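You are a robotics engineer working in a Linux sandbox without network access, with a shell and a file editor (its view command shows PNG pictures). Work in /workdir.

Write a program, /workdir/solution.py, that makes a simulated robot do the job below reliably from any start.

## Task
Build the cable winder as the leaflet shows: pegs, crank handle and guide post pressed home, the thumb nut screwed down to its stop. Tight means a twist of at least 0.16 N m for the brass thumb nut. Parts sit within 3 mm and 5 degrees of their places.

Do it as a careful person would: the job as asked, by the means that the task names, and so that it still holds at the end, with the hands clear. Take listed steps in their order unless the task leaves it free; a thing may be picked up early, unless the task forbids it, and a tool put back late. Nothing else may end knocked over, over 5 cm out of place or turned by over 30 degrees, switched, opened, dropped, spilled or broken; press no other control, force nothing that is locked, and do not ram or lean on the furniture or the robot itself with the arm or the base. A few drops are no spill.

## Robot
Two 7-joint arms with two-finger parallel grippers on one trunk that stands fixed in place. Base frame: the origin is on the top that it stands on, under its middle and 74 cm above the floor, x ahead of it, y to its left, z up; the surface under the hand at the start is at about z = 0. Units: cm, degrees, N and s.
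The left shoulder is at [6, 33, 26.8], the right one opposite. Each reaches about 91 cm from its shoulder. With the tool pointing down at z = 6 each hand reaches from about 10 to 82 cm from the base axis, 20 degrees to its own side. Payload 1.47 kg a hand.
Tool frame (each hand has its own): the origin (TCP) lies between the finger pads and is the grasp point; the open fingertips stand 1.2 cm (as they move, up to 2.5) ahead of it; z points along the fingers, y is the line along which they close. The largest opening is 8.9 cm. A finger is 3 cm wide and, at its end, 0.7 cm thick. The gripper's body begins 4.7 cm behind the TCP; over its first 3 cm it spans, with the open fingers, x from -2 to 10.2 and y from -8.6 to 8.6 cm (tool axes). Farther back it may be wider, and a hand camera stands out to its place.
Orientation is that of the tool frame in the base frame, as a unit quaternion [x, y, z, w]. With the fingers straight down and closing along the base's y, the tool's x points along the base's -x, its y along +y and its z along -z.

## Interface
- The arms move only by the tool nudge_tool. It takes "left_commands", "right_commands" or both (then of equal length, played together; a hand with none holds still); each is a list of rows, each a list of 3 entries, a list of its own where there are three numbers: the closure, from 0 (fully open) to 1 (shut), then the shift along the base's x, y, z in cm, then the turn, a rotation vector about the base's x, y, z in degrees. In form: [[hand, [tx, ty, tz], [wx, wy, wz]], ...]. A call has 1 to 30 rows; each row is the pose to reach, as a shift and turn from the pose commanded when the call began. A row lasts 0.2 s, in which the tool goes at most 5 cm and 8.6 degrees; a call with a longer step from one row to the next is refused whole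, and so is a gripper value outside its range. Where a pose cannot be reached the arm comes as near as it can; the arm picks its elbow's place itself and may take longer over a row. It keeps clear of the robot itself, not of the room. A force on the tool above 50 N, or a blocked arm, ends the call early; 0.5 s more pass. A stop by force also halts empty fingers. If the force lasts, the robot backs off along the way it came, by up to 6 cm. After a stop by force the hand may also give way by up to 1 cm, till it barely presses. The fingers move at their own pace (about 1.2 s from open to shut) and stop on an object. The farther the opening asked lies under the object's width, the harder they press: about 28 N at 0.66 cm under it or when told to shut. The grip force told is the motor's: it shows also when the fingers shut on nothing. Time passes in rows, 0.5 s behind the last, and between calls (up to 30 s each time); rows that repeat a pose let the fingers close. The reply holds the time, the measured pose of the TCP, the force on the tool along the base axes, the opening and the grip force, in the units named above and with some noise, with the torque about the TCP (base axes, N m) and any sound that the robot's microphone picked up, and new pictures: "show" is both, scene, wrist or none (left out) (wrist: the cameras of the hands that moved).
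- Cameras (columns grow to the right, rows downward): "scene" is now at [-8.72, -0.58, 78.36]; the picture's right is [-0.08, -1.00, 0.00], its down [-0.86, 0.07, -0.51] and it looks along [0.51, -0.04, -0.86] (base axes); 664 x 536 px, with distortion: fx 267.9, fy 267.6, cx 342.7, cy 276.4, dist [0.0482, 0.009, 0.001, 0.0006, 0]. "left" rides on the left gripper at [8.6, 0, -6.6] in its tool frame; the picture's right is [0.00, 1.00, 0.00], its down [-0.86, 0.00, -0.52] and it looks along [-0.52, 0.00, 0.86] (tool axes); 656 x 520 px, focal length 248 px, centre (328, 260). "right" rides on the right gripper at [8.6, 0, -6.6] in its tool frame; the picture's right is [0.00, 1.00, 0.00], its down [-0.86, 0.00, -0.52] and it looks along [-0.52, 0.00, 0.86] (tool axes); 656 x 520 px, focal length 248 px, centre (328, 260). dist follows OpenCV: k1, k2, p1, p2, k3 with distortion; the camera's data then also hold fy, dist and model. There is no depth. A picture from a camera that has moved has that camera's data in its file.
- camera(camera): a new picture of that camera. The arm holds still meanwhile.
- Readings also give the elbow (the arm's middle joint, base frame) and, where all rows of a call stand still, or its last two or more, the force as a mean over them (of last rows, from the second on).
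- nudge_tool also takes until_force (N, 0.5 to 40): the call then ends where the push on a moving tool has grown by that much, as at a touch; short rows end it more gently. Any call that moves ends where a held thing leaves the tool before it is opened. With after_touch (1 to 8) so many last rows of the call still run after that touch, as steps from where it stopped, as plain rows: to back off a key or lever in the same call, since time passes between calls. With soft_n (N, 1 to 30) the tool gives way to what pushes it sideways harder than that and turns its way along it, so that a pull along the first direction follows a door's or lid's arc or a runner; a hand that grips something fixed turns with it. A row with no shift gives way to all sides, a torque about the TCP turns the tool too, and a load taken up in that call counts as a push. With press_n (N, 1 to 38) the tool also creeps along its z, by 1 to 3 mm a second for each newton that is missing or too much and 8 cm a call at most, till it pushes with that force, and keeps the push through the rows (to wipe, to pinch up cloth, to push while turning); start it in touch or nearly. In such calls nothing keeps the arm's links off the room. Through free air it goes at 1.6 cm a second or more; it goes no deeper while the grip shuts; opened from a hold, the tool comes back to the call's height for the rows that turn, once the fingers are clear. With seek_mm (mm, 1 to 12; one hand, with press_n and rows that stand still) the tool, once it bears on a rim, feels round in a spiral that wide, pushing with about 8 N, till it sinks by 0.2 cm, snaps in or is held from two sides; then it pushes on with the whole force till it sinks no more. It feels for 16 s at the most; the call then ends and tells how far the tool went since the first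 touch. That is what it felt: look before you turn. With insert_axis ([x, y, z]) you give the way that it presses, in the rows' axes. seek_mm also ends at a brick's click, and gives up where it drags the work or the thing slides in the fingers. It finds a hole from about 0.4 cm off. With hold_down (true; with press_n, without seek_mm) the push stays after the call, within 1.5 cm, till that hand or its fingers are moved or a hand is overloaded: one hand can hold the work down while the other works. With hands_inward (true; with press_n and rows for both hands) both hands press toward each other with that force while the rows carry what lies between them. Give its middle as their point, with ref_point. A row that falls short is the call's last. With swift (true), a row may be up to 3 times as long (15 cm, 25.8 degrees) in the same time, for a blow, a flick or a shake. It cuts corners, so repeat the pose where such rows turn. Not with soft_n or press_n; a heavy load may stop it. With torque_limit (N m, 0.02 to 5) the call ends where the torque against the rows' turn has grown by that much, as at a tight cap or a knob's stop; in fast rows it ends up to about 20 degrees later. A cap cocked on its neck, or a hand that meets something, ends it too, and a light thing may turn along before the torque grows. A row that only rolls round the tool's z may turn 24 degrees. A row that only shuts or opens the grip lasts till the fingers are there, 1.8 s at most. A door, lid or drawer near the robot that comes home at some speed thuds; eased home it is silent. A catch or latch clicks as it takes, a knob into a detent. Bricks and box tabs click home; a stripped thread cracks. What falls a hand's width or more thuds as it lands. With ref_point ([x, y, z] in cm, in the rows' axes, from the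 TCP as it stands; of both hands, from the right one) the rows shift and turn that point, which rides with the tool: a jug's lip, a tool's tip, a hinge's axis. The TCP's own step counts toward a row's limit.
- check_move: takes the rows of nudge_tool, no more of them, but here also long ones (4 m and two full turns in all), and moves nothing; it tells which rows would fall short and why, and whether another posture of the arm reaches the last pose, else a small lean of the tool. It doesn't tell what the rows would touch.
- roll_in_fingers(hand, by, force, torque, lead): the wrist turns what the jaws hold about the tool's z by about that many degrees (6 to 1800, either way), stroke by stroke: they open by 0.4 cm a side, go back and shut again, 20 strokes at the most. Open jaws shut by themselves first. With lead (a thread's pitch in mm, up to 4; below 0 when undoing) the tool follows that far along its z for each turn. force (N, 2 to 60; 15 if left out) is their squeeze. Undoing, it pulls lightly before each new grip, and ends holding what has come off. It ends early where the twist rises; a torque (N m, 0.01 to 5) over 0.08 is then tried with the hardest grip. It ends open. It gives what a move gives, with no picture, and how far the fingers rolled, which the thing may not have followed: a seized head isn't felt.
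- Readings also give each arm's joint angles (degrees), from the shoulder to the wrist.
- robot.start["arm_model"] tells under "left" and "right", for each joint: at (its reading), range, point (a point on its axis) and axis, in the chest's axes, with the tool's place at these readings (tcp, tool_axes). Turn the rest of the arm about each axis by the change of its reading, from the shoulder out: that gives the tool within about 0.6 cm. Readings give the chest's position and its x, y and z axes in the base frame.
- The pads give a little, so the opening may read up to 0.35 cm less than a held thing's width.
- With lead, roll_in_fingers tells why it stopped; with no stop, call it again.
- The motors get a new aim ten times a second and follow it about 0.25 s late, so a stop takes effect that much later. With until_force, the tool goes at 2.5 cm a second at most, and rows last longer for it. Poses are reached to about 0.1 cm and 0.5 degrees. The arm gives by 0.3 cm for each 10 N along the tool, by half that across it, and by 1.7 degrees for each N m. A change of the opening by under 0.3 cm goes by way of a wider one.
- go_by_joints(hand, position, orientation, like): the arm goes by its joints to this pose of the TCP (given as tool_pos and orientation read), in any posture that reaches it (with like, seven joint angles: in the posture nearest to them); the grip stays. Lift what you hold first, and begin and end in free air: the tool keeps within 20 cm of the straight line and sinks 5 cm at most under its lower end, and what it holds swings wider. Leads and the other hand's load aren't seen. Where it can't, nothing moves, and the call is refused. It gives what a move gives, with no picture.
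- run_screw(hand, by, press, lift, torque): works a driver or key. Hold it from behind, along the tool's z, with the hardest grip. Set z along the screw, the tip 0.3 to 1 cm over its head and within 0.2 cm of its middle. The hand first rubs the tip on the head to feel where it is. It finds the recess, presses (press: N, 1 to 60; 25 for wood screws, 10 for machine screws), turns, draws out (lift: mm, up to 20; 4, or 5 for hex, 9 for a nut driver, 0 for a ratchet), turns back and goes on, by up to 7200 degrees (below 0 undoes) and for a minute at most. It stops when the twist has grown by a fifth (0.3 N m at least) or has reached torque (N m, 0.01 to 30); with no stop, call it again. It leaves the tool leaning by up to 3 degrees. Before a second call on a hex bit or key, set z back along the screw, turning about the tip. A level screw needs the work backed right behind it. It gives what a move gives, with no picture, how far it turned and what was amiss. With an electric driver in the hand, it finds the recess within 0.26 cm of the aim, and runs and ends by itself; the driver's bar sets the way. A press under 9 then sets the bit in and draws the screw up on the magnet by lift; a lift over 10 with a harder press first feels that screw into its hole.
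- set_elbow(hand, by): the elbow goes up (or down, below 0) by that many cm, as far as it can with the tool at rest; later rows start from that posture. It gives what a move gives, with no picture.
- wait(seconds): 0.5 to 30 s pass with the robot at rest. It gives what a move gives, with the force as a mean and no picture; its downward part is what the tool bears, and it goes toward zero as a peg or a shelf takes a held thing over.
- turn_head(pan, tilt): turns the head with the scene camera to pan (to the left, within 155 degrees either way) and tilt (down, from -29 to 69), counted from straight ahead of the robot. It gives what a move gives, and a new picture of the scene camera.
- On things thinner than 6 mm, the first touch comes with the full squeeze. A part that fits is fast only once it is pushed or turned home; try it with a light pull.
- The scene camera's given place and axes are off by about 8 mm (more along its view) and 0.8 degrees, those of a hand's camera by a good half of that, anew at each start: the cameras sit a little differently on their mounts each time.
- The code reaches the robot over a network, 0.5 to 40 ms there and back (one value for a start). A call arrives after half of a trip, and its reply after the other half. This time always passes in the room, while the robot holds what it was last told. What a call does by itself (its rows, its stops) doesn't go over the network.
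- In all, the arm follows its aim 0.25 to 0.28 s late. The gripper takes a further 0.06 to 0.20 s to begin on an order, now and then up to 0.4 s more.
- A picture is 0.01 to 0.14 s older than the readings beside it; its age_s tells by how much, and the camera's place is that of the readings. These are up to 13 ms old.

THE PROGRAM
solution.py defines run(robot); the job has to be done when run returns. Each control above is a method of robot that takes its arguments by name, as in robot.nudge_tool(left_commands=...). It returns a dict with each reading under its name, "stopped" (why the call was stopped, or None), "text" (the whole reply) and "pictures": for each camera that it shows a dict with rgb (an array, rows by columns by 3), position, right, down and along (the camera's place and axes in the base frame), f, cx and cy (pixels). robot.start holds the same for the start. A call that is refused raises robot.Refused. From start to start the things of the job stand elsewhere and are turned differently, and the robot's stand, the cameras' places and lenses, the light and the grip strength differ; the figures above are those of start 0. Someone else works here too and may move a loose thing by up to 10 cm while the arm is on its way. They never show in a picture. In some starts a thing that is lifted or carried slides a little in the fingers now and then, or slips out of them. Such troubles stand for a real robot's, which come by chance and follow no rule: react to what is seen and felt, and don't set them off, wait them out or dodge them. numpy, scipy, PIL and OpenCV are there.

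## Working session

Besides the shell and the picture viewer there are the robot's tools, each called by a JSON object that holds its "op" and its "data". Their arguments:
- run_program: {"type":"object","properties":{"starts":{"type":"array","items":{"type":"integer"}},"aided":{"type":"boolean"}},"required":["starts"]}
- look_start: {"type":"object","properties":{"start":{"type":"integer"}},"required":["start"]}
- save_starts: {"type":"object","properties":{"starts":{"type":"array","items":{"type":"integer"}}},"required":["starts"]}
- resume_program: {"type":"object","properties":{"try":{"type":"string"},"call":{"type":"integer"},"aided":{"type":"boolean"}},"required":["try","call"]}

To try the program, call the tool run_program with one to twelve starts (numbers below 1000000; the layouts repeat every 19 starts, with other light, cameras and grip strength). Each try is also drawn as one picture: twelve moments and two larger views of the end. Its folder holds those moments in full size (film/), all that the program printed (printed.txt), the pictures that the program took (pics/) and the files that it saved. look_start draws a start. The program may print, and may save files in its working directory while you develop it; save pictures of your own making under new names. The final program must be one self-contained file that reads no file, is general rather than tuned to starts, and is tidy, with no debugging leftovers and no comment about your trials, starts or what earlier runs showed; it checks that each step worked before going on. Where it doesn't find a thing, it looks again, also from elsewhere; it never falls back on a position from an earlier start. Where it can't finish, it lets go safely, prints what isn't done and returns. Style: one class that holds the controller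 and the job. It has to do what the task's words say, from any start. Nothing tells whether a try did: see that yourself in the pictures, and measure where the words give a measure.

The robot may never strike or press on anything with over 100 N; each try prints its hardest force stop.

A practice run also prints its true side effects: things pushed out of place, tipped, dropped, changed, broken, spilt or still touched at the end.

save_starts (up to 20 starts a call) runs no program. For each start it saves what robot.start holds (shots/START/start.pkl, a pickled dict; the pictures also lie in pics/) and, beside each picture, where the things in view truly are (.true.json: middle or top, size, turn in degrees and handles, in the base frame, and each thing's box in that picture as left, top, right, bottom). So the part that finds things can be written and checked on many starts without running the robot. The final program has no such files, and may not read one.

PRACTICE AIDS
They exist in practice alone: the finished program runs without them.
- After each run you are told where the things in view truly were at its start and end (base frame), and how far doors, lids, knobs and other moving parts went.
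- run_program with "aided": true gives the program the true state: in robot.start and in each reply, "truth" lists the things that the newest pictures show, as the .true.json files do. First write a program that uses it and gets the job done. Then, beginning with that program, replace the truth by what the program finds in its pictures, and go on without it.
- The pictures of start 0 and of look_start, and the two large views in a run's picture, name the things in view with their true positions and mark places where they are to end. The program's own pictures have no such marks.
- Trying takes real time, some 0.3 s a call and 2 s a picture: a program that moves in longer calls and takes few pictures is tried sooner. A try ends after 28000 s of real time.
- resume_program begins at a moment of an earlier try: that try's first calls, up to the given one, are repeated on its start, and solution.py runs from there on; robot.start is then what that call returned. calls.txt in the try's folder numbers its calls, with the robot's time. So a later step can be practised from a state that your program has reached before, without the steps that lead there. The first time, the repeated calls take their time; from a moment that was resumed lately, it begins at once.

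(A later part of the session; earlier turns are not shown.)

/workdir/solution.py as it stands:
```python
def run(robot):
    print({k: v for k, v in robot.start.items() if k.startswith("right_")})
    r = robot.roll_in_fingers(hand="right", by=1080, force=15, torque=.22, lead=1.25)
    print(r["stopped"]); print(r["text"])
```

View /workdir/v/mont.png

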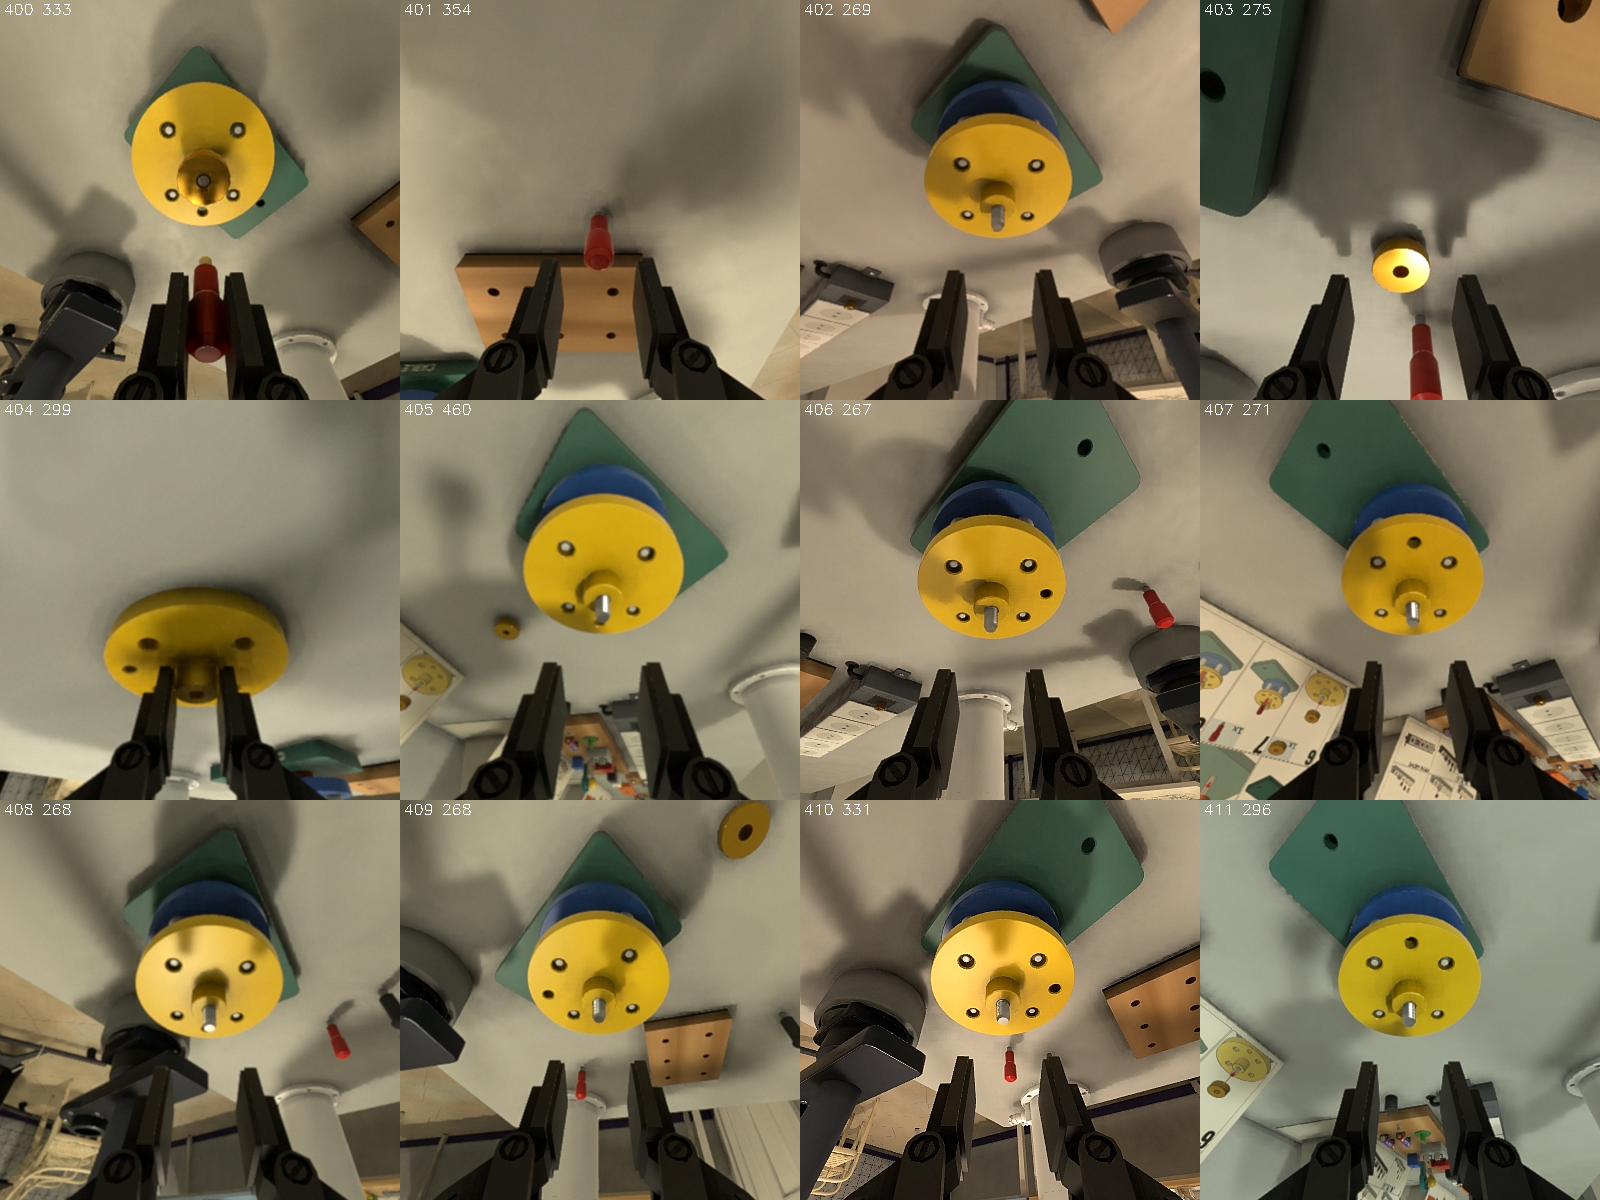

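```bash
cd /workdir && cp v/solution_039.py solution.py && cat build.py && ls src && cat src/p0* 2>/dev/null | head -5; cat src/trace* 2>/dev/null; grep -h "roll_in_fingers" runs/03*/printed.txt | cut -c1-330 | head -40
```

```text
import sys,re
text='\n'.join(re.sub(r'^from p\d\w* import \*\n\n','',open(f'/workdir/src/{n}.py').read(),flags=re.M) for n in ('p1_vision','p2_find','p3_plan','p4_job'))
if sys.argv[1:]!=['final']:
    text+='\n\n'+open('/workdir/src/trace.txt').read()
    for extra in sys.argv[1:]: text+='\n'+open(extra).read()
open('/workdir/solution.py','w').write(text)
compile(text,'solution.py','exec')
print(len(text.split('\n')),'lines')
__pycache__
data.py
devbase.py
dims.py
drop.txt
drop2.txt
e20.txt
e22.txt
e23.txt
nut.txt
nut2.txt
oldwind.txt
p1_vision.py
p2_find.py
p3_plan.py
p4_job.py
probe.py
replay.py
res.txt
rl.py
short.txt
surv.py
survey.txt
tangle.txt
trace.txt
# ---- development tracing
import pickle as _pk, time as _tm, traceback as _tb
np.set_printoptions(precision=2, suppress=True, linewidth=200)
class _Rec:
    def __init__(s, robot, save=True):
        s._r=robot; s.start=robot.start; s.Refused=robot.Refused; s.n=0
        s._f=open('log.pkl','wb') if save else None; s._dump('start',{},robot.start)
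    def _dump(s,name,k,r):
        if s._f:
            r=dict(r)
            if r.get('pictures'): r['pictures']={h:{**p,'rgb':cv2.imencode('.png',p['rgb'])[1]} for h,p in r['pictures'].items()}
            _pk.dump((name,k,r),s._f); s._f.flush()
    def __getattr__(s,name):
        f=getattr(s._r,name)
        def g(**k):
            s.n+=1
            try: r=f(**k)
            except s.Refused as e:
                s._dump('refused',k,{'text':str(e)}); print(s.n,'REFUSED',name,e); raise
            s._dump(name,k,r)
            if name=='check_move':
                if 'every row' not in r['text']: print('  ',s.n,'check',list(k)[0][:5],r['text'][:110].replace('\n',' '))
                return r
            if name=='camera': return r
            h=k.get('hand') or ('left' if 'left_commands' in k else 'right')
            o={a:b for a,b in k.items() if 'commands' not in a and a not in('hand','insert_axis')}
            print('  ',s.n,'t%.0f'%r['clock'],name[:5],h[0],len(k.get(h+'_commands',[])),r[h+'_tool_pos'],'F',r[h+'_wrist_force'],'w',r[h+'_grip_width'],r[h+'_grip_force'],'e%.0f'%r[h+'_elbow'][2],*[f'{a}={b}' for a,b in o.items()],(r['stopped'] or '')[:70],r.get('heard') or '')
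            return r
        return g
_fits=[]
_fit=fit
def fit(*a,**k):
    r=_fit(*a,**k); _fits.append(r); del _fits[:-40]; return r
def _tip(h): return h.rot[:,2]
def _trace(name,before=None,after=None):
    f=getattr(CableWinder,name)
    def g(s,*a,**k):
        if before: print(name.upper(),before(s,*a))
        del _fits[:]
        try: r=f(s,*a,**k)
        except RuntimeError:
            if after: print('  *',name,'failed',['%.2f/%d'%(x.share,x.counts.sum()) for x in _fits[-14:]])
            raise
        if after: print('  *',name,after(s,r,*a),['%.2f/%d'%(x.share,x.counts.sum()) for x in _fits[-1:]])
        return r
    setattr(CableWinder,name,g)
def _way(s,w): return '%s %s at %s tilt %.0f swing %.0f cost %.1f'%(w.hand,w.hold.kind,w.place.pos,np.degrees(np.arcsin(w.pose[1][2,0])),polar(w.hand,w.pose)[3],w.cost)
_trace('pick',_way); _trace('mount',_way)
for _n in ('survey','draw_out','set_down','recover','tighten','finish'):
    if hasattr(CableWinder,_n): _trace(_n,lambda s,*a:'')
_NAMES={'ring':'ring','blue':'blue disc','yellow':'yellow disc','peg':'winding peg','nut':'thumb nut','handle':'crank handle','post':'guide post'}
def _true(s):
    part=s.in_hand()[0]; c=centre(part); T=[t for t in s.reply.get('truth') or [] if _NAMES[part.kind] in t['name']]
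    if not T: return ''
    t=min(T,key=lambda t:np.linalg.norm(t['centre']-c)); pos,rot=s.pose(s.hand)
    return 'TRUE %s tilt %s/%.0f err %s'%((t['centre']-pos)@rot,t['tilt'],np.degrees(np.arccos(part.rot[2,2])),(c-t['centre'])@rot)
_trace('track_hold',after=lambda s,r,*a:'%s %s %s first %.2f best %.2f %s'%(s.hold.kind,s.hold.pos,s.hold.rot[:,2],_fits[0].share,max(f.share for f in _fits),_true(s)))
_trace('track_part',after=lambda s,r,v,p:'%s %s'%(p.pos,['%.2f'%x.share for x in _fits]))
_trace('track_winder',after=lambda s,r,*a:'%s %.1f spool %s %.1f'%(s.foot.pos[:2],bearing(s.foot.rot[:,0]),s.spool.pos[:2]-s.foot.pos[:2],bearing(s.spool.rot[:,0])))
_trace('is_seated',after=lambda s,r,v,seat:(seat.kind,bool(r),_fits[-1].x if _fits else None))
_trace('complete',after=lambda s,r,*a:'%s %.1f spool %.1f'%(s.foot.pos[:2],bearing(s.foot.rot[:,0]),bearing(s.spool.rot[:,0])))
_trace('take_stock',after=lambda s,r,*a:'missing %s; '%s.missing()+' '.join('%s%s'%(t.kind,t.pos) for t in s.loose))
_run=run
def run(robot):
    t0=_tm.process_time(); rec=_Rec(robot)
    try: _run(rec)
    except Exception: print('CRASH',_tb.format_exc())
    print('cpu %.0f'%(_tm.process_time()-t0)); print(' '*1700)
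```

```bash
cd /workdir && cat src/p3_plan.py
```

```text
from p2_find import *


# ---------------------------------------------------------------------------- holding things

# How far above a standing part's underside the fingertips go; the first is preferred.
GRIP_HEIGHTS = {"ring": [.2], "nut": [.25], "blue": [1.8], "yellow": [1.3],
                "peg": [2.3], "handle": [2.65], "post": [4.3, 5.6]}
TILTS = (0, -18, 18, -35, 35)
SKEWS = (0, -7, 7, -14, 14, -21, 21)  # of a pin that is gripped end to end
# How far from a lying part's lower end it is gripped, and the tilt of the grip from which it can be stood up.
LYING_GRIP = {"ring": 1.3, "nut": 1.4, "peg": 3.4, "handle": 3.8, "post": 6.1}
SLANT = 55
PAD = np.array([0, 0, 1.5])  # the middle of the finger pads' contact, in the tool frame
CLEAR = 14.3                 # all that is carried stays above this height
OPEN_X = 24                  # from this x on the gripper can turn without meeting the mast or an arm's base
CRAMPED = 14                 # a hole nearer than this to an arm's base is out of reach beside the spool
DRAW = 4.2                   # how far the foot may be drawn out for that
RELEASE = {"ring": 4.9, "nut": 11.0}  # where these are let go: the palm meets the axle, and the thread begins


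def width_between(kind, low, high):
    radii, heights = np.array(PROFILE[kind]).T
    return 2 * radii[(heights >= low - .01) & (heights <= high + .01)].max()


def hold_at(part, heading, tilt, spot, width, cost, spare=False):
    """A part's pose in the frame of a tool that has its fingertips' lowest corner at a spot."""
    tool, corner = attitude(heading, tilt), np.array([-1.5 * np.sign(tilt), 0, fingertip(width)])
    return Record(kind=part.kind, pos=corner + (part.pos - spot) @ tool, rot=tool.T @ part.rot,
                  width=width, cost=cost, spare=spare)


def standing_hold(kind, height, tilt, cost=0):
    """A hold on a standing part, from a height upward, with its axis through the middle of the pads."""
    aside = (1.55 * np.sin(np.radians(tilt)) - 1.5 * np.sign(tilt)) * np.cos(np.radians(tilt))
    return hold_at(body(kind, [0, 0, 0]), 0, tilt, [aside, 0, height], width_between(kind, height, 99),
                   cost + abs(tilt) / 15 + (tilt > 0))


def lying_hold(kind, heading, tilt):
    """A hold on a lying part, with the fingertips just over the table."""
    spot = [LYING_GRIP[kind] - LENGTH[kind] / 2, 0, .15]
    return hold_at(posed(kind, np.zeros(3), 0, 90), heading, tilt, spot, 2 * RADIUS[kind], abs(tilt) / 30)


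def holds_for(part):
    """The usual holds on a part; on a lying one, the first is that from which it can be stood up."""
    if is_lying(part):
        holds = [lying_hold(part.kind, heading, tilt) for heading, tilt in [(180, SLANT), *product((0, 180), TILTS)]]
        return list(filter(is_firm, holds))
    return [standing_hold(part.kind, height, tilt, 2 * rank)
            for rank, height in enumerate(GRIP_HEIGHTS[part.kind]) for tilt in TILTS if is_upright(part)]


def spare_holds(part):
    """Holds that only serve to move a small part out of a tight spot: anywhere on it, or end to end."""
    kind, axis, floor = part.kind, part.rot[:, 2], surface(part)[:, 2].min()
    on_end = abs(axis[2]) > .99
    grips = [(angle, 2 * RADIUS[kind]) for angle in ([90] if on_end else [-90, 90])]
    if abs(axis[2]) < .2:
        grips += [(angle + skew, LENGTH[kind]) for angle in (0, 180) for skew in (SKEWS if kind in PINS else [0])]
    for (angle, width), tilt, aside in product(grips, (*TILTS, -SLANT, SLANT), np.arange(-3.5, 3.6, .25)):
        heading = bearing(part.rot[:, 1]) + angle
        offset = aside * turn(heading * UP)[:, 0]
        beside = centre(part)[2] + (offset @ axis) * axis[2] - RADIUS[kind]
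        height = floor + GRIP_HEIGHTS[kind][0] if on_end else max(floor, beside) + .15
        spot = np.append((centre(part) + offset)[:2], height)
        hold = hold_at(part, heading, tilt, spot, width, abs(tilt) / 15 + (width == LENGTH[kind]), spare=True)
        hold.cost += abs(centre(hold)[0]) + abs(wrap(angle, 90)) / 10
        if is_firm(hold) and clearances(tool_pose(hold, resting(hold, np.zeros(3))), width)[-4:].min() > .5:
            yield hold


def is_firm(hold):
    """Whether a small part has enough of its thick length between the pads; held end to end, both its ends."""
    def between_pads(heights):
        x, _, z = (hold.pos + np.outer(heights, hold.rot[:, 2])).T
        return (np.abs(x) < 1.3) & (z > .3) & (z < fingertip(hold.width) - .15)

    if abs(hold.rot[1, 2]) > .7:
        return between_pads([0, LENGTH[hold.kind]]).all()
    thick = [height for radius, height in PROFILE[hold.kind] if radius > RADIUS[hold.kind] - .21]
    return between_pads(np.arange(min(thick), max(thick), .1)).sum() >= 4


def can_stand(hold):
    """Whether a hold lets the part be brought upright without tilting the tool too far."""
    return hold.rot[2, 2] < -.68


def resting(hold, spot, yaw=0):
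    """A held part on a spot of the table: upright if the hold allows it, else on its side."""
    return posed(hold.kind, spot, yaw, 0 if can_stand(hold) else 90)


def tool_pose(hold, place, spin=0):
    """The tool's pose that puts a held part at a place, spun about its own axis."""
    rot = place.rot @ turn(spin * UP) @ hold.rot.T
    return place.pos - rot @ hold.pos, rot


def carried(hold, pose):
    """A held part where a pose of the tool puts it."""
    return body(hold.kind, pose[0] + pose[1] @ hold.pos, pose[1] @ hold.rot)


def slid(hold, down, change):
    """A hold in which the part has moved (across, between the pads, down) and turned; down is in the tool frame."""
    down, rot = unit(down * [1, 0, 1]), turn(change[3:])
    shift = change[:3] @ [np.cross([0, 1, 0], down), [0, 1, 0], down]
    return Record(**{**vars(hold), "pos": PAD + shift + rot @ (hold.pos - PAD), "rot": rot @ hold.rot})


def raised(pose, height):
    return pose[0] + height * UP, pose[1]


def aloft(pose, hold):
    """A pose, raised till the fingers and what they hold clear all that stands on the table."""
    lowest = min(pose[0][2] - 3.2, surface(carried(hold, pose))[:, 2].min() if hold else np.inf)
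    return raised(pose, max(0, CLEAR - lowest))


def staged(pose):
    """A pose moved out from between the mast and the arms' bases."""
    return np.maximum(pose[0], [OPEN_X, -np.inf, -np.inf]), pose[1]


def box_points(boxes, step=.6):
    return np.concatenate([list(product(*[np.linspace(a, b, int(2 + (b - a) / step)) for a, b in zip(low, high)]))
                           for low, high in boxes])


def robot_points(pan):
    """Points on the mast and its bracket, in the space behind it, and on the room that the arms' bases claim."""
    columns = [(0, 0, 4.7, 0, 7), (-.5, 0, 1.8, 7, 40), (-4, 0, 1.8, 0, 40), (-7.5, 0, 1.8, 0, 40)]
    columns += [(x, y, radius, 0, top) for x, y, _ in SHOULDER.values() for radius, top in ((7.9, 8), (5.3, 36))]
    rings = [circle(x, y, z, radius, int(8 * radius))[0]
             for x, y, radius, low, high in columns for z in np.arange(low, high + .1)]
    return np.concatenate(rings + [box_points([((-10, -2.5, 8.9), (6.3, 2.5, 10.3))], .8) @ turn(pan * UP).T])


def gap(points, pose, opening):
    """The least distance between some points and the gripper; below 0 if one is inside it."""
    local = ((points - pose[0]) @ pose[1]).astype(np.float32)
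    boxes = gripper_boxes(opening).astype(np.float32)[:, :, None]
    gaps = np.maximum(boxes[:, 0] - local, local - boxes[:, 1])
    return np.min(np.linalg.norm(np.maximum(gaps, 0), axis=-1) + np.minimum(gaps.max(-1), 0), initial=9)


def clearances(pose, opening):
    """How high each of the gripper's boxes is above the table."""
    return pose[0][2] + (gripper_boxes(opening) * pose[1][2]).min(1).sum(1)


def strain(hand, pose):
    """A cost for how near an arm is to its limits at a pose."""
    wrist = pose[0] - 24.7 * pose[1][:, 2] - SHOULDER[hand]
    along = wrist @ pose[1][:, 2]
    distance = np.hypot(along, np.linalg.norm(wrist - along * pose[1][:, 2]) - 7.6)
    swing = max(abs(polar(hand, end)[3]) for end in (pose, staged(pose)))
    if not 12.7 < distance < 64 or swing > 155:
        return np.inf
    return max(0, 17 - distance) ** 2 / 2 + max(0, distance - 48) ** 2 / 30 + max(0, swing - 115) ** 2 / 500


def postures(hold, place, spins, margin, solid, guessed):
    """The ways for either hand to have a held part at a place, with what they cost.

    solid are points of known things and guessed are points on top of unknown ones.
    """
    solid, guessed = (points[np.linalg.norm((points - place.pos)[:, :2], axis=1) < 30] for points in (solid, guessed))
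    ways, opening = [], hold.width + margin
    for spin in spins:
        pose = tool_pose(hold, place, spin)
        strains = {hand: strain(hand, pose) for hand in SIDE}
        possible = min(strains.values()) < np.inf and clearances(pose, opening)[-4:].min() > .3
        room = gap(solid, pose, opening) if possible else -1
        if room > (-.15 if hold.spare else .1):
            cost = 6 * max(0, 1.2 - room) ** 2 + 40 * max(0, .1 - room)
            cost += 6 * max(0, 1 - gap(guessed, pose, opening)) ** 2
            ways += [Record(hand=hand, hold=hold, place=place, spin=spin, pose=pose, opening=opening,
                            cost=cost + extra, reachable=None) for hand, extra in strains.items() if extra < np.inf]
    return ways


def sight_line(way):
    """The place of a way's part, and that of the camera as it looks at it from a little higher."""
    return np.array([centre(way.place), way.pose[0] + way.pose[1] @ CAMERA + 5 * UP])


def is_obstructed(way, solid):
    return cdist(np.linspace(*sight_line(way), 20)[3:], solid).min() < .7


def other_hand(hand):
    return "left" if hand == "right" else "right"


def turning_cost(pick, put):
    """A cost for the turn between two ways; a disc's holes have to come out along the foot, as in the leaflet."""
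    spin = put.spin - pick.spin
    if pick.hold.kind in DISCS and spin % 90:
        return np.inf
    swings = [polar(way.hand, way.pose)[3] for way in (pick, put)]
    return abs(swings[1] - swings[0]) / 200 + 2 * (pick.hold.kind == "yellow" and spin != 0)
```

```bash
cd /workdir && grep -n "^def polar" -A22 src/p1_vision.py src/p2_find.py | cut -d- -f3- | head -70; grep -n "^def attitude" -A12 src/p[12]*.py | cut -d- -f3-; grep -n "^def arc" -A22 src/p[12]*.py | cut -d- -f3-; ls runs/*/log.pkl | wc -l; cat > t49.py <<'EOF'
import pickle,glob,numpy as np,sys
from scipy.spatial.transform import Rotation as R
def load(p):
    with open(p,'rb') as f:
        while True:
            try: yield pickle.load(f)
            except EOFError: return
SH={'left':np.array([6,33]),'right':np.array([6,-33])}
def head(r,h):
    x=R.from_quat(r[h+'_orientation']).as_matrix()[:,0]; return np.degrees(np.arctan2(x[1],x[0]))
for p in sorted(glob.glob('runs/*/log.pkl')):
    prev=None
    for n,k,r in load(p):
        if n=='roll_in_fingers':
            h=k['hand']; pos=np.array(r[h+'_tool_pos']); d=pos[:2]-SH[h]; out=np.degrees(np.arctan2(d[1],d[0]))
            w=lambda a:(a+180)%360-180
            print(p[5:-8],h[0],'dist %.0f'%np.linalg.norm(d),'sw %4.0f -> %4.0f'%(w(head(prev,h)-out),w(head(r,h)-out)),'j7 %4.0f -> %4.0f'%(prev[h+'_joint angles'][6],r[h+'_joint angles'][6]),'j4 %3.0f'%prev[h+'_joint angles'][3],'el %2.0f -> %2.0f'%(prev[h+'_elbow'][2],r[h+'_elbow'][2]),'z %.2f -> %.2f'%(prev[h+'_tool_pos'][2],pos[2]),r.get('fingers rolled'),r.get('strokes'),(r['stopped'] or '')[:32])
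        if 'right_tool_pos' in r: prev=r
EOF
python3 t49.py | tail -90
```

```text
src/p1_vision.py:233:def polar(hand, pose):
    """A pose as radius and bearing from the shoulder, height, and the camera's swing away from that bearing."""
    offset = pose[0] - SHOULDER[hand]
    return np.array([np.hypot(*offset[:2]), bearing(offset), pose[0][2], wrap(heading_of(pose[1]) - bearing(offset))])


def arc(hand, start, end, wound):
    """Poses that lead round the shoulder to an end pose, so that the wrist never winds through its stop.

    Near half a turn the start pose doesn't tell which way the wrist is wound; the last joint's reading does.
    """
    first, last = polar(hand, start), polar(hand, end)
    if abs(first[3]) > 160:
        first[3] = wound + wrap(first[3] - wound)
    leans = [turn([0, 0, -heading_of(rot)]) @ rot for _, rot in (start, end)]
    count = int(1 + np.max(np.abs(last - first) / [60, 30, 60, 60]))
    poses = []
    for share in np.arange(1, count) / count:
        radius, angle, height, swing = first + share * (last - first)
        x, y, _ = SHOULDER[hand] + turn([0, 0, angle])[:, 0] * radius
        rot = turn([0, 0, angle + swing]) @ turn(share * turn_between(*leans)) @ leans[0]
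        poses.append((np.array([min(x, max(start[0][0], end[0][0], 36)), y, height]), rot))
    return poses + [end]
src/p1_vision.py:224:def attitude(heading, tilt=0):
    """The tool pointing down with its camera toward a heading; a tilt above 0 raises the camera."""
    return turn([0, 0, heading]) @ turn([0, -tilt, 0]) @ np.diag([1., -1., -1.])


def heading_of(rot):
    return bearing(rot[:, 1]) + 90


def polar(hand, pose):
    """A pose as radius and bearing from the shoulder, height, and the camera's swing away from that bearing."""
    offset = pose[0] - SHOULDER[hand]
    return np.array([np.hypot(*offset[:2]), bearing(offset), pose[0][2], wrap(heading_of(pose[1]) - bearing(offset))])
src/p1_vision.py:239:def arc(hand, start, end, wound):
    """Poses that lead round the shoulder to an end pose, so that the wrist never winds through its stop.

    Near half a turn the start pose doesn't tell which way the wrist is wound; the last joint's reading does.
    """
    first, last = polar(hand, start), polar(hand, end)
    if abs(first[3]) > 160:
        first[3] = wound + wrap(first[3] - wound)
    leans = [turn([0, 0, -heading_of(rot)]) @ rot for _, rot in (start, end)]
    count = int(1 + np.max(np.abs(last - first) / [60, 30, 60, 60]))
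    poses = []
    for share in np.arange(1, count) / count:
        radius, angle, height, swing = first + share * (last - first)
        x, y, _ = SHOULDER[hand] + turn([0, 0, angle])[:, 0] * radius
        rot = turn([0, 0, angle + swing]) @ turn(share * turn_between(*leans)) @ leans[0]
        poses.append((np.array([min(x, max(start[0][0], end[0][0], 36)), y, height]), rot))
    return poses + [end]


def subdivide(poses, length, angle):
    """The poses after the first, with others between them so that no step is longer than given."""
    steps = []
    for (start, start_rot), (end, end_rot) in zip(poses, poses[1:]):
119
024_start16 l dist 33 sw -156 ->  -35 j7 -156 ->  -42 j4 154 el 56 -> 56 z 12.93 -> 12.89 110.0 3 the twist at the wrist rose to t
024_start21 l dist 39 sw   82 ->  -98 j7   80 -> -102 j4 142 el 56 -> 57 z 13.71 -> 13.36 1080.0 7 
024_start21 l dist 39 sw  -98 -> -149 j7 -102 -> -153 j4 142 el 57 -> 57 z 13.36 -> 12.95 950.0 6 
024_start21 l dist 39 sw -149 ->  -36 j7 -153 ->  -41 j4 142 el 57 -> 56 z 12.95 -> 12.78 110.0 3 the twist at the wrist rose to t
024_start24 r dist 21 sw  -29 ->  171 j7   24 ->  161 j4 172 el 49 -> 45 z 13.92 -> 13.54 1060.0 7 
024_start24 r dist 21 sw  171 ->  170 j7  161 ->  162 j4 171 el 45 -> 45 z 13.54 -> 13.11 900.0 6 
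024_start24 r dist 21 sw  170 -> -127 j7  162 ->  110 j4 172 el 45 -> 47 z 13.11 -> 13.04 311.0 4 the twist at the wrist rose to t
024_start34 r dist 43 sw  -58 -> -148 j7   57 ->  148 j4 134 el 56 -> 56 z 13.73 -> 13.28 990.0 7 
024_start34 r dist 43 sw -147 -> -147 j7  148 ->  147 j4 134 el 56 -> 56 z 13.28 -> 12.97 900.0 6 
024_start34 r dist 43 sw -147 ->  -16 j7  147 ->   15 j4 134 el 56 -> 56 z 12.97 -> 12.76 259.0 4 the twist at the wrist rose to t
024_start35 l dist 33 sw   79 -> -101 j7   66 -> -106 j4 152 el 56 -> 56 z 13.72 -> 13.36 1080.0 7 
024_start35 l dist 33 sw -101 -> -161 j7 -106 -> -163 j4 152 el 56 -> 56 z 13.36 -> 12.87 960.0 6 
024_start35 l dist 33 sw -161 ->  -49 j7 -163 ->  -56 j4 153 el 56 -> 56 z 12.87 -> 12.76 109.0 3 the twist at the wrist rose to t
024_start5 r dist 22 sw   80 -> -101 j7  -79 ->   83 j4 171 el 50 -> 48 z 13.76 -> 13.38 1080.0 7 
024_start5 r dist 22 sw -101 ->  148 j7   83 ->  176 j4 170 el 48 -> 41 z 13.38 -> 12.92 1010.0 7 
024_start5 r dist 22 sw  148 ->  -34 j7  176 ->   26 j4 168 el 41 -> 50 z 12.92 -> 12.90 41.0 2 the twist at the wrist rose to t
025_start39 l dist 37 sw  -78 -> -158 j7  -77 -> -158 j4 146 el 56 -> 57 z 13.77 -> 13.49 980.0 6 
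025_start39 l dist 37 sw -158 -> -158 j7 -158 -> -159 j4 146 el 57 -> 57 z 13.49 -> 13.24 900.0 6 
025_start39 l dist 37 sw -158 ->   -5 j7 -159 ->  -10 j4 146 el 57 -> 56 z 13.24 -> 13.15 258.0 4 the twist at the wrist rose to t
025_start42 r dist 41 sw  -82 -> -152 j7   80 ->  150 j4 136 el 56 -> 56 z 13.74 -> 13.40 970.0 6 
025_start42 r dist 41 sw -152 -> -153 j7  150 ->  151 j4 137 el 56 -> 56 z 13.40 -> 13.23 900.0 6 
025_start42 r dist 41 sw -153 ->  -35 j7  151 ->   33 j4 138 el 56 -> 56 z 13.23 -> 13.09 285.0 4 the twist at the wrist rose to t
025_start44 l dist 39 sw   85 ->  -95 j7   86 ->  -96 j4 142 el 56 -> 57 z 13.77 -> 13.39 1080.0 7 
025_start44 l dist 39 sw  -95 -> -156 j7  -96 -> -158 j4 142 el 57 -> 57 z 13.39 -> 13.07 960.0 6 
025_start44 l dist 39 sw -156 ->  -30 j7 -158 ->  -33 j4 143 el 57 -> 56 z 13.07 -> 13.00 110.0 3 the twist at the wrist rose to t
025_start45 l dist 34 sw -109 -> -150 j7 -118 -> -151 j4 152 el 55 -> 56 z 13.86 -> 13.62 940.0 6 
025_start45 l dist 34 sw -150 -> -160 j7 -151 -> -160 j4 153 el 56 -> 56 z 13.62 -> 13.24 910.0 6 
025_start45 l dist 34 sw -160 ->  -45 j7 -160 ->  -52 j4 153 el 56 -> 56 z 13.24 -> 13.07 286.0 4 the twist at the wrist rose to t
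027_start57 r dist 41 sw  100 ->  -31 j7   54 ->  161 j4 103 el 50 -> 43 z 13.73 -> 13.48 1030.0 7 
027_start57 r dist 41 sw  -31 ->  -31 j7  161 ->  160 j4 108 el 43 -> 43 z 13.48 -> 13.05 900.0 6 
027_start57 r dist 41 sw  -31 ->  157 j7  160 ->    2 j4 108 el 43 -> 50 z 13.05 -> 13.00 207.0 4 the twist at the wrist rose to t
027_start58 r dist 38 sw  -56 -> -156 j7   55 ->  146 j4 144 el 57 -> 57 z 13.73 -> 13.35 1000.0 7 
027_start58 r dist 38 sw -156 ->  163 j7  146 ->  176 j4 145 el 57 -> 54 z 13.35 -> 12.92 940.0 6 
027_start58 r dist 38 sw  163 ->    9 j7  176 ->  -16 j4 144 el 54 -> 56 z 12.92 -> 12.74 208.0 4 the twist at the wrist rose to t
027_start60 r dist 40 sw  -50 -> -150 j7   67 ->  148 j4 139 el 55 -> 56 z 13.75 -> 13.45 1000.0 7 
027_start60 r dist 40 sw -150 -> -160 j7  148 ->  156 j4 140 el 56 -> 56 z 13.45 -> 13.15 910.0 6 
027_start60 r dist 40 sw -160 ->   -4 j7  156 ->    1 j4 140 el 56 -> 56 z 13.15 -> 13.01 233.0 4 the twist at the wrist rose to t
027_start61 r dist 41 sw  107 ->  -74 j7 -107 ->   73 j4 137 el 56 -> 56 z 13.74 -> 13.19 1080.0 7 
027_start61 r dist 41 sw  -74 -> -155 j7   73 ->  153 j4 137 el 56 -> 56 z 13.19 -> 12.80 980.0 6 
027_start61 r dist 41 sw -154 ->  -58 j7  153 ->   56 j4 137 el 56 -> 56 z 12.80 -> 12.76 63.0 3 the twist at the wrist rose to t
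027_start63 r dist 40 sw   67 -> -114 j7  -67 ->  112 j4 140 el 57 -> 56 z 13.76 -> 13.10 1080.0 7 
027_start63 r dist 40 sw -114 -> -154 j7  112 ->  151 j4 140 el 56 -> 56 z 13.10 -> 12.73 940.0 6 
027_start63 r dist 39 sw -154 ->  -66 j7  151 ->   64 j4 140 el 56 -> 56 z 12.73 -> 12.65 135.0 3 the twist at the wrist rose to t
027_start64 l dist 37 sw -103 -> -153 j7 -115 -> -155 j4 145 el 56 -> 57 z 13.88 -> 13.71 950.0 6 
027_start64 l dist 37 sw -153 -> -154 j7 -155 -> -154 j4 146 el 57 -> 57 z 13.71 -> 13.39 900.0 6 
027_start64 l dist 37 sw -153 ->  -82 j7 -154 ->  -84 j4 146 el 57 -> 57 z 13.39 -> 13.22 331.0 4 the twist at the wrist rose to t
027_start66 r dist 39 sw   64 -> -116 j7  -66 ->  107 j4 141 el 56 -> 56 z 13.80 -> 13.38 1080.0 7 
027_start66 r dist 39 sw -116 ->  164 j7  107 ->  176 j4 140 el 56 -> 55 z 13.38 -> 12.80 980.0 6 
027_start66 r dist 39 sw  164 -> -112 j7  176 ->  102 j4 140 el 55 -> 56 z 12.80 -> 12.77 85.0 3 the twist at the wrist rose to t
029_start64 l dist 37 sw -103 -> -153 j7 -104 -> -153 j4 146 el 56 -> 57 z 13.77 -> 13.47 950.0 6 
029_start64 l dist 37 sw -153 -> -153 j7 -153 -> -153 j4 145 el 57 -> 57 z 13.47 -> 13.14 900.0 6 
029_start64 l dist 37 sw -152 ->  -64 j7 -153 ->  -67 j4 146 el 57 -> 57 z 13.14 -> 13.03 306.0 4 the twist at the wrist rose to t
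032_start121 l dist 37 sw -101 -> -151 j7 -106 -> -153 j4 146 el 57 -> 57 z 13.81 -> 13.51 950.0 6 
032_start121 r dist 44 sw  -89 -> -177 j7   60 ->  175 j4 128 el 52 -> 56 z 13.47 -> 13.13 1000.0 7 
032_start121 l dist 37 sw   64 ->   13 j7   53 ->    6 j4 146 el 56 -> 56 z 13.02 -> 12.98 223.0 4 the twist at the wrist rose to t
032_start122 l dist 34 sw   89 ->  -91 j7   81 ->  -94 j4 150 el 56 -> 56 z 13.79 -> 13.43 1080.0 7 
032_start122 r dist 41 sw -108 -> -148 j7  107 ->  148 j4 136 el 56 -> 56 z 13.33 -> 12.95 940.0 6 
032_start122 l dist 34 sw -106 ->  -12 j7  -88 ->   -6 j4 151 el 55 -> 56 z 13.04 -> 12.99 128.0 4 the twist at the wrist rose to t
032_start123 r dist 39 sw   82 ->  -99 j7  -80 ->   94 j4 142 el 57 -> 56 z 13.62 -> 13.20 1080.0 7 
032_start123 r dist 39 sw  -99 ->  160 j7   94 ->  176 j4 142 el 56 -> 54 z 13.20 -> 12.78 1000.0 7 
032_start124 l dist 35 sw -104 -> -164 j7 -101 -> -164 j4 149 el 56 -> 56 z 13.73 -> 13.42 960.0 6 
032_start124 r dist 36 sw  -31 ->  159 j7   22 ->  175 j4 148 el 56 -> 54 z 13.43 -> 13.04 1070.0 7 
033_start123 r dist 39 sw -102 ->  157 j7   95 ->  175 j4 142 el 56 -> 53 z 13.83 -> 13.41 1000.0 7 
033_start123 r dist 39 sw  157 ->  157 j7  175 ->  175 j4 140 el 53 -> 53 z 13.41 -> 12.89 900.0 6 
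033_start123 l dist 29 sw  -97 -> -157 j7  -55 -> -121 j4 156 el 45 -> 48 z 13.05 -> 13.03 60.0 1 
033_start123 r dist 39 sw   63 ->  -86 j7  -60 ->   85 j4 142 el 56 -> 57 z 13.02 -> 12.92 176.0 3 the twist at the wrist rose to t
033_start124 l dist 35 sw   93 ->  -88 j7   86 ->  -93 j4 149 el 57 -> 57 z 13.70 -> 13.16 1080.0 7 
033_start124 l dist 35 sw  -88 -> -158 j7  -93 -> -161 j4 149 el 57 -> 56 z 13.16 -> 12.78 970.0 6 
033_start124 r dist 36 sw   15 ->  -45 j7   13 ->   54 j4 146 el 53 -> 56 z 12.98 -> 12.96 60.0 1 
033_start124 l dist 35 sw  -13 ->  -42 j7  -10 ->  -39 j4 149 el 56 -> 56 z 13.03 -> 13.01 21.0 2 the twist at the wrist rose to t
033_start125 l dist 35 sw  -90 -> -160 j7  -92 -> -162 j4 149 el 56 -> 56 z 13.80 -> 13.49 970.0 6 
033_start125 l dist 35 sw -160 -> -161 j7 -162 -> -164 j4 150 el 56 -> 56 z 13.49 -> 13.29 900.0 6 
033_start125 r dist 34 sw  -69 -> -129 j7   61 ->  116 j4 151 el 56 -> 56 z 13.11 -> 13.15 60.0 1 
033_start125 l dist 35 sw   30 ->   36 j7   24 ->   29 j4 149 el 56 -> 56 z 13.08 -> 12.98 218.0 4 the twist at the wrist rose to t
033_start126 l dist 40 sw  104 ->  -76 j7   96 ->  -80 j4 139 el 57 -> 56 z 13.78 -> 13.37 1080.0 7 
033_start126 l dist 40 sw  -76 -> -146 j7  -80 -> -150 j4 138 el 56 -> 56 z 13.37 -> 12.92 970.0 6 
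033_start126 r dist 39 sw  -53 -> -114 j7   54 ->  112 j4 142 el 56 -> 57 z 13.06 -> 13.04 60.0 1 
033_start126 l dist 40 sw  -90 ->   25 j7  -86 ->   27 j4 139 el 56 -> 56 z 13.01 -> 12.94 63.0 3 the twist at the wrist rose to t
034_start123 r dist 39 sw -104 -> -155 j7  101 ->  144 j4 142 el 56 -> 56 z 13.86 -> 13.40 950.0 6 
034_start123 r dist 39 sw -155 ->  165 j7  144 ->  176 j4 142 el 56 -> 55 z 13.40 -> 13.09 940.0 6 
034_start123 r dist 39 sw  165 ->  -51 j7  176 ->   42 j4 142 el 55 -> 56 z 13.09 -> 13.00 259.0 4 the twist at the wrist rose to t
034_start124 r dist 36 sw  -39 -> -149 j7   48 ->  138 j4 147 el 56 -> 56 z 13.67 -> 13.35 1010.0 7 
034_start124 r dist 36 sw -149 ->  161 j7  138 ->  175 j4 147 el 56 -> 54 z 13.35 -> 12.96 950.0 6 
034_start124 r dist 36 sw  161 ->  -35 j7  175 ->   26 j4 146 el 54 -> 56 z 12.96 -> 12.87 184.0 4 the twist at the wrist rose to t
034_start127 l dist 37 sw   -7 -> -157 j7  -12 -> -158 j4 143 el 56 -> 57 z 13.71 -> 13.41 1050.0 7 
034_start127 l dist 37 sw -157 -> -157 j7 -158 -> -159 j4 144 el 57 -> 56 z 13.41 -> 13.09 900.0 6 
034_start127 l dist 37 sw -157 ->   11 j7 -159 ->    6 j4 144 el 56 -> 57 z 13.09 -> 12.99 183.0 4 the twist at the wrist rose to t
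034_start128 r dist 38 sw  -95 -> -155 j7   96 ->  147 j4 144 el 57 -> 57 z 13.76 -> 13.48 960.0 6 
034_start128 r dist 38 sw -155 -> -166 j7  147 ->  156 j4 144 el 57 -> 56 z 13.48 -> 13.13 910.0 6 
034_start128 r dist 38 sw -166 ->  -29 j7  156 ->   23 j4 144 el 56 -> 57 z 13.13 -> 13.06 259.0 4 the twist at the wrist rose to t
```

```bash
cd /workdir && cat ed.py && grep -n "^def gripper_boxes" -A22 src/p1_vision.py | cut -d- -f2- && cat src/nut2.txt src/res.txt | head -70 && grep -h "is_seated ('nut', True" runs/0[23]*/printed.txt | sed 's/.*array(//' | cut -c1-40 | tail -40
```

```text
def sub(path,old,new):
    s=open(path).read(); assert s.count(old)==1,(path,old[:60],s.count(old)); open(path,'w').write(s.replace(old,new))
def between(path,a,b,new):
    s=open(path).read(); assert s.count(a)==1,(a,s.count(a)); i=s.index(a); j=s.index(b,i); open(path,'w').write(s[:i]+new+s[j:])
P1,P2,P3,P4=['/workdir/src/%s.py'%n for n in ('p1_vision','p2_find','p3_plan','p4_job')]
207:def gripper_boxes(opening):
    """Fingers, links, housing, wrist and camera as (low corner, high corner) in the tool frame."""
    tip, half = fingertip(opening), opening / 2
    side = [((-1.5, half, tip - 2.2), (1.5, half + .75, tip)),
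            ((-1.55, half, tip - 3.8), (1.55, half + 1.3, tip - 2.2)),
            ((-1.7, min(half, 2.5), -4.7), (1.7, half + 2.9, tip - 3.8)),
            ((-1.7, half + 1, -9), (1.7, 5.8 + .6 * half, -3))]
    mirrored = [((lo[0], -hi[1], lo[2]), (hi[0], -lo[1], hi[2])) for lo, hi in side]
    return np.array(side + mirrored + [((-2, -5, -9), (2, 5, -4.7)), ((-3.8, -5.5, -28), (3.6, 5.5, -6.2)),
                                       ((-5.7, -2.5, -28), (4.5, 2.5, -7)), ((3.6, -2.2, -11), (10.3, 2.2, -6))])


def tool_reading(reply, hand):
    """A tool's position and rotation matrix, as a reply gives them."""
    return np.array(reply[hand + "_tool_pos"], float), Rotation.from_quat(reply[hand + "_orientation"]).as_matrix()


def attitude(heading, tilt=0):
    """The tool pointing down with its camera toward a heading; a tilt above 0 raises the camera."""
    return turn([0, 0, heading]) @ turn([0, -tilt, 0]) @ np.diag([1., -1., -1.])


def heading_of(rot):
# ---- test: the first two tightenings are cut short, and one peg is let go unpressed in its hole
_tighten=CableWinder.tighten; _cuts=[2,1]
class _Cut:
    def __init__(s,r,n): s.r,s.n=r,n
    def __getattr__(s,a): return getattr(s.r,a)
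    def roll_in_fingers(s,**k):
        if len(_cuts)==0: k['by']=min(k['by'],60) if s.first==2 else k['by']
        r=dict(s.r.roll_in_fingers(**k)); s.n-=1
        if s.n==0: r['stopped']='test cut'
        return r
_first=_cuts[0]
def _cut(s):
    if not _cuts: return _tighten(s)
    robot=s.robot; s.robot=_Cut(robot,_cuts.pop(0)); s.robot.first=_first
    try: return _tighten(s)
    finally: s.robot=robot
CableWinder.tighten=_cut
# ---- resume test
_init=CableWinder.__init__
def _resumed(s,robot):
    _init(s,robot)
    is60=abs(robot.start['right_tool_pos'][0]-33.15)<.5
    c={'left': [0.0987, -0.1602, -0.104, 0.1359, -0.0235, 0.057], 'right': [-0.1187, -0.3587, -0.0872, 0.5598, -0.0752, -0.4528]} if is60 else {'left': [0.034, -0.1453, -0.6615, 0.0136, -0.2278, -0.1724], 'right': [0.1612, -0.2309, -0.47, -0.3429, 0.2496, 0.2181]}
    s.correction={k:np.array(v) for k,v in c.items()}; s.calibrated=s.started=True; s.lost=False
    s.foot=s.spool=body('foot',[25.87,1.42,0],turn(177*UP)) if is60 else body('foot',[29.69,4.52,0],turn(-88.9*UP))
    s.done=SEATS[:8] if is60 else SEATS[:2]
    s.closure={h:1-robot.start[h+'_grip_width']/8.9 for h in SIDE}
CableWinder.__init__=_resumed
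[-0.02,  0.01, -0.  ,  0.  ])) ['0.81/86
[-0.  ,  0.01,  0.  ,  0.  ])) ['0.86/85
[ 0.  ,  0.  , -0.01, -0.  ])) ['0.92/85
[-0.01,  0.01, -0.01,  0.  ])) ['0.90/86
[-0.02,  0.01, -0.02,  0.  ])) ['0.83/85
[ 0.02, -0.01, -0.02,  0.  ])) ['0.83/85
[ 0.01, -0.  , -0.01,  0.  ])) ['0.85/85
[-0.01,  0.01, -0.03,  0.  ])) ['0.76/86
[ 0.  ,  0.01, -0.  ,  0.  ])) ['0.89/85
[-0.  ,  0.02, -0.05,  0.  ])) ['0.87/86
[-0.  , -0.  , -0.07,  0.  ])) ['0.88/85
[-0.01, -0.01, -0.01,  0.  ])) ['0.95/85
[ 0.  , -0.02, -0.07,  0.  ])) ['0.80/85
[ 0.01,  0.03, -0.04,  0.  ])) ['0.89/86
[-0.  ,  0.  , -0.02,  0.  ])) ['0.94/86
[-0.01, -0.02, -0.04,  0.  ])) ['0.93/86
[ 0.03, -0.  , -0.02,  0.  ])) ['0.72/86
[ 0.02, -0.01,  0.02,  0.  ])) ['0.78/85
[-0.  ,  0.  , -0.03,  0.  ])) ['0.82/85
[ 0.01, -0.01,  0.01, -0.  ])) ['0.91/85
[0.  , 0.01, 0.07, 0.  ])) ['0.75/86']
[ 0.02,  0.02, -0.02,  0.  ])) ['0.79/85
[-0.01, -0.01, -0.05,  0.  ])) ['0.92/85
[-0.  , -0.  , -0.01,  0.  ])) ['0.85/86
[ 0.  , -0.01,  0.01,  0.  ])) ['0.81/85
[ 0.01,  0.  , -0.02,  0.  ])) ['0.87/86
[ 0.01, -0.01,  0.01,  0.  ])) ['0.75/85
[ 0.01,  0.01, -0.04,  0.  ])) ['0.84/85
[ 0.01, -0.02,  0.04,  0.  ])) ['0.73/85
[-0.01,  0.  , -0.07,  0.  ])) ['0.93/85
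[ 0.01, -0.02, -0.01,  0.  ])) ['0.71/85
[ 0.01,  0.01, -0.03,  0.  ])) ['0.94/86
[-0.02,  0.01, -0.04,  0.  ])) ['0.74/85
[ 0.01,  0.01, -0.08,  0.  ])) ['0.89/85
[ 0.  , -0.  , -0.01,  0.  ])) ['0.79/85
[ 0.  , -0.02, -0.03,  0.  ])) ['0.92/25
[-0.02,  0.02, -0.06,  0.  ])) ['0.87/17
[0.02, 0.02, 0.01, 0.  ])) ['0.87/319']
[0.01, 0.04, 0.02, 0.  ])) ['0.82/337']
```

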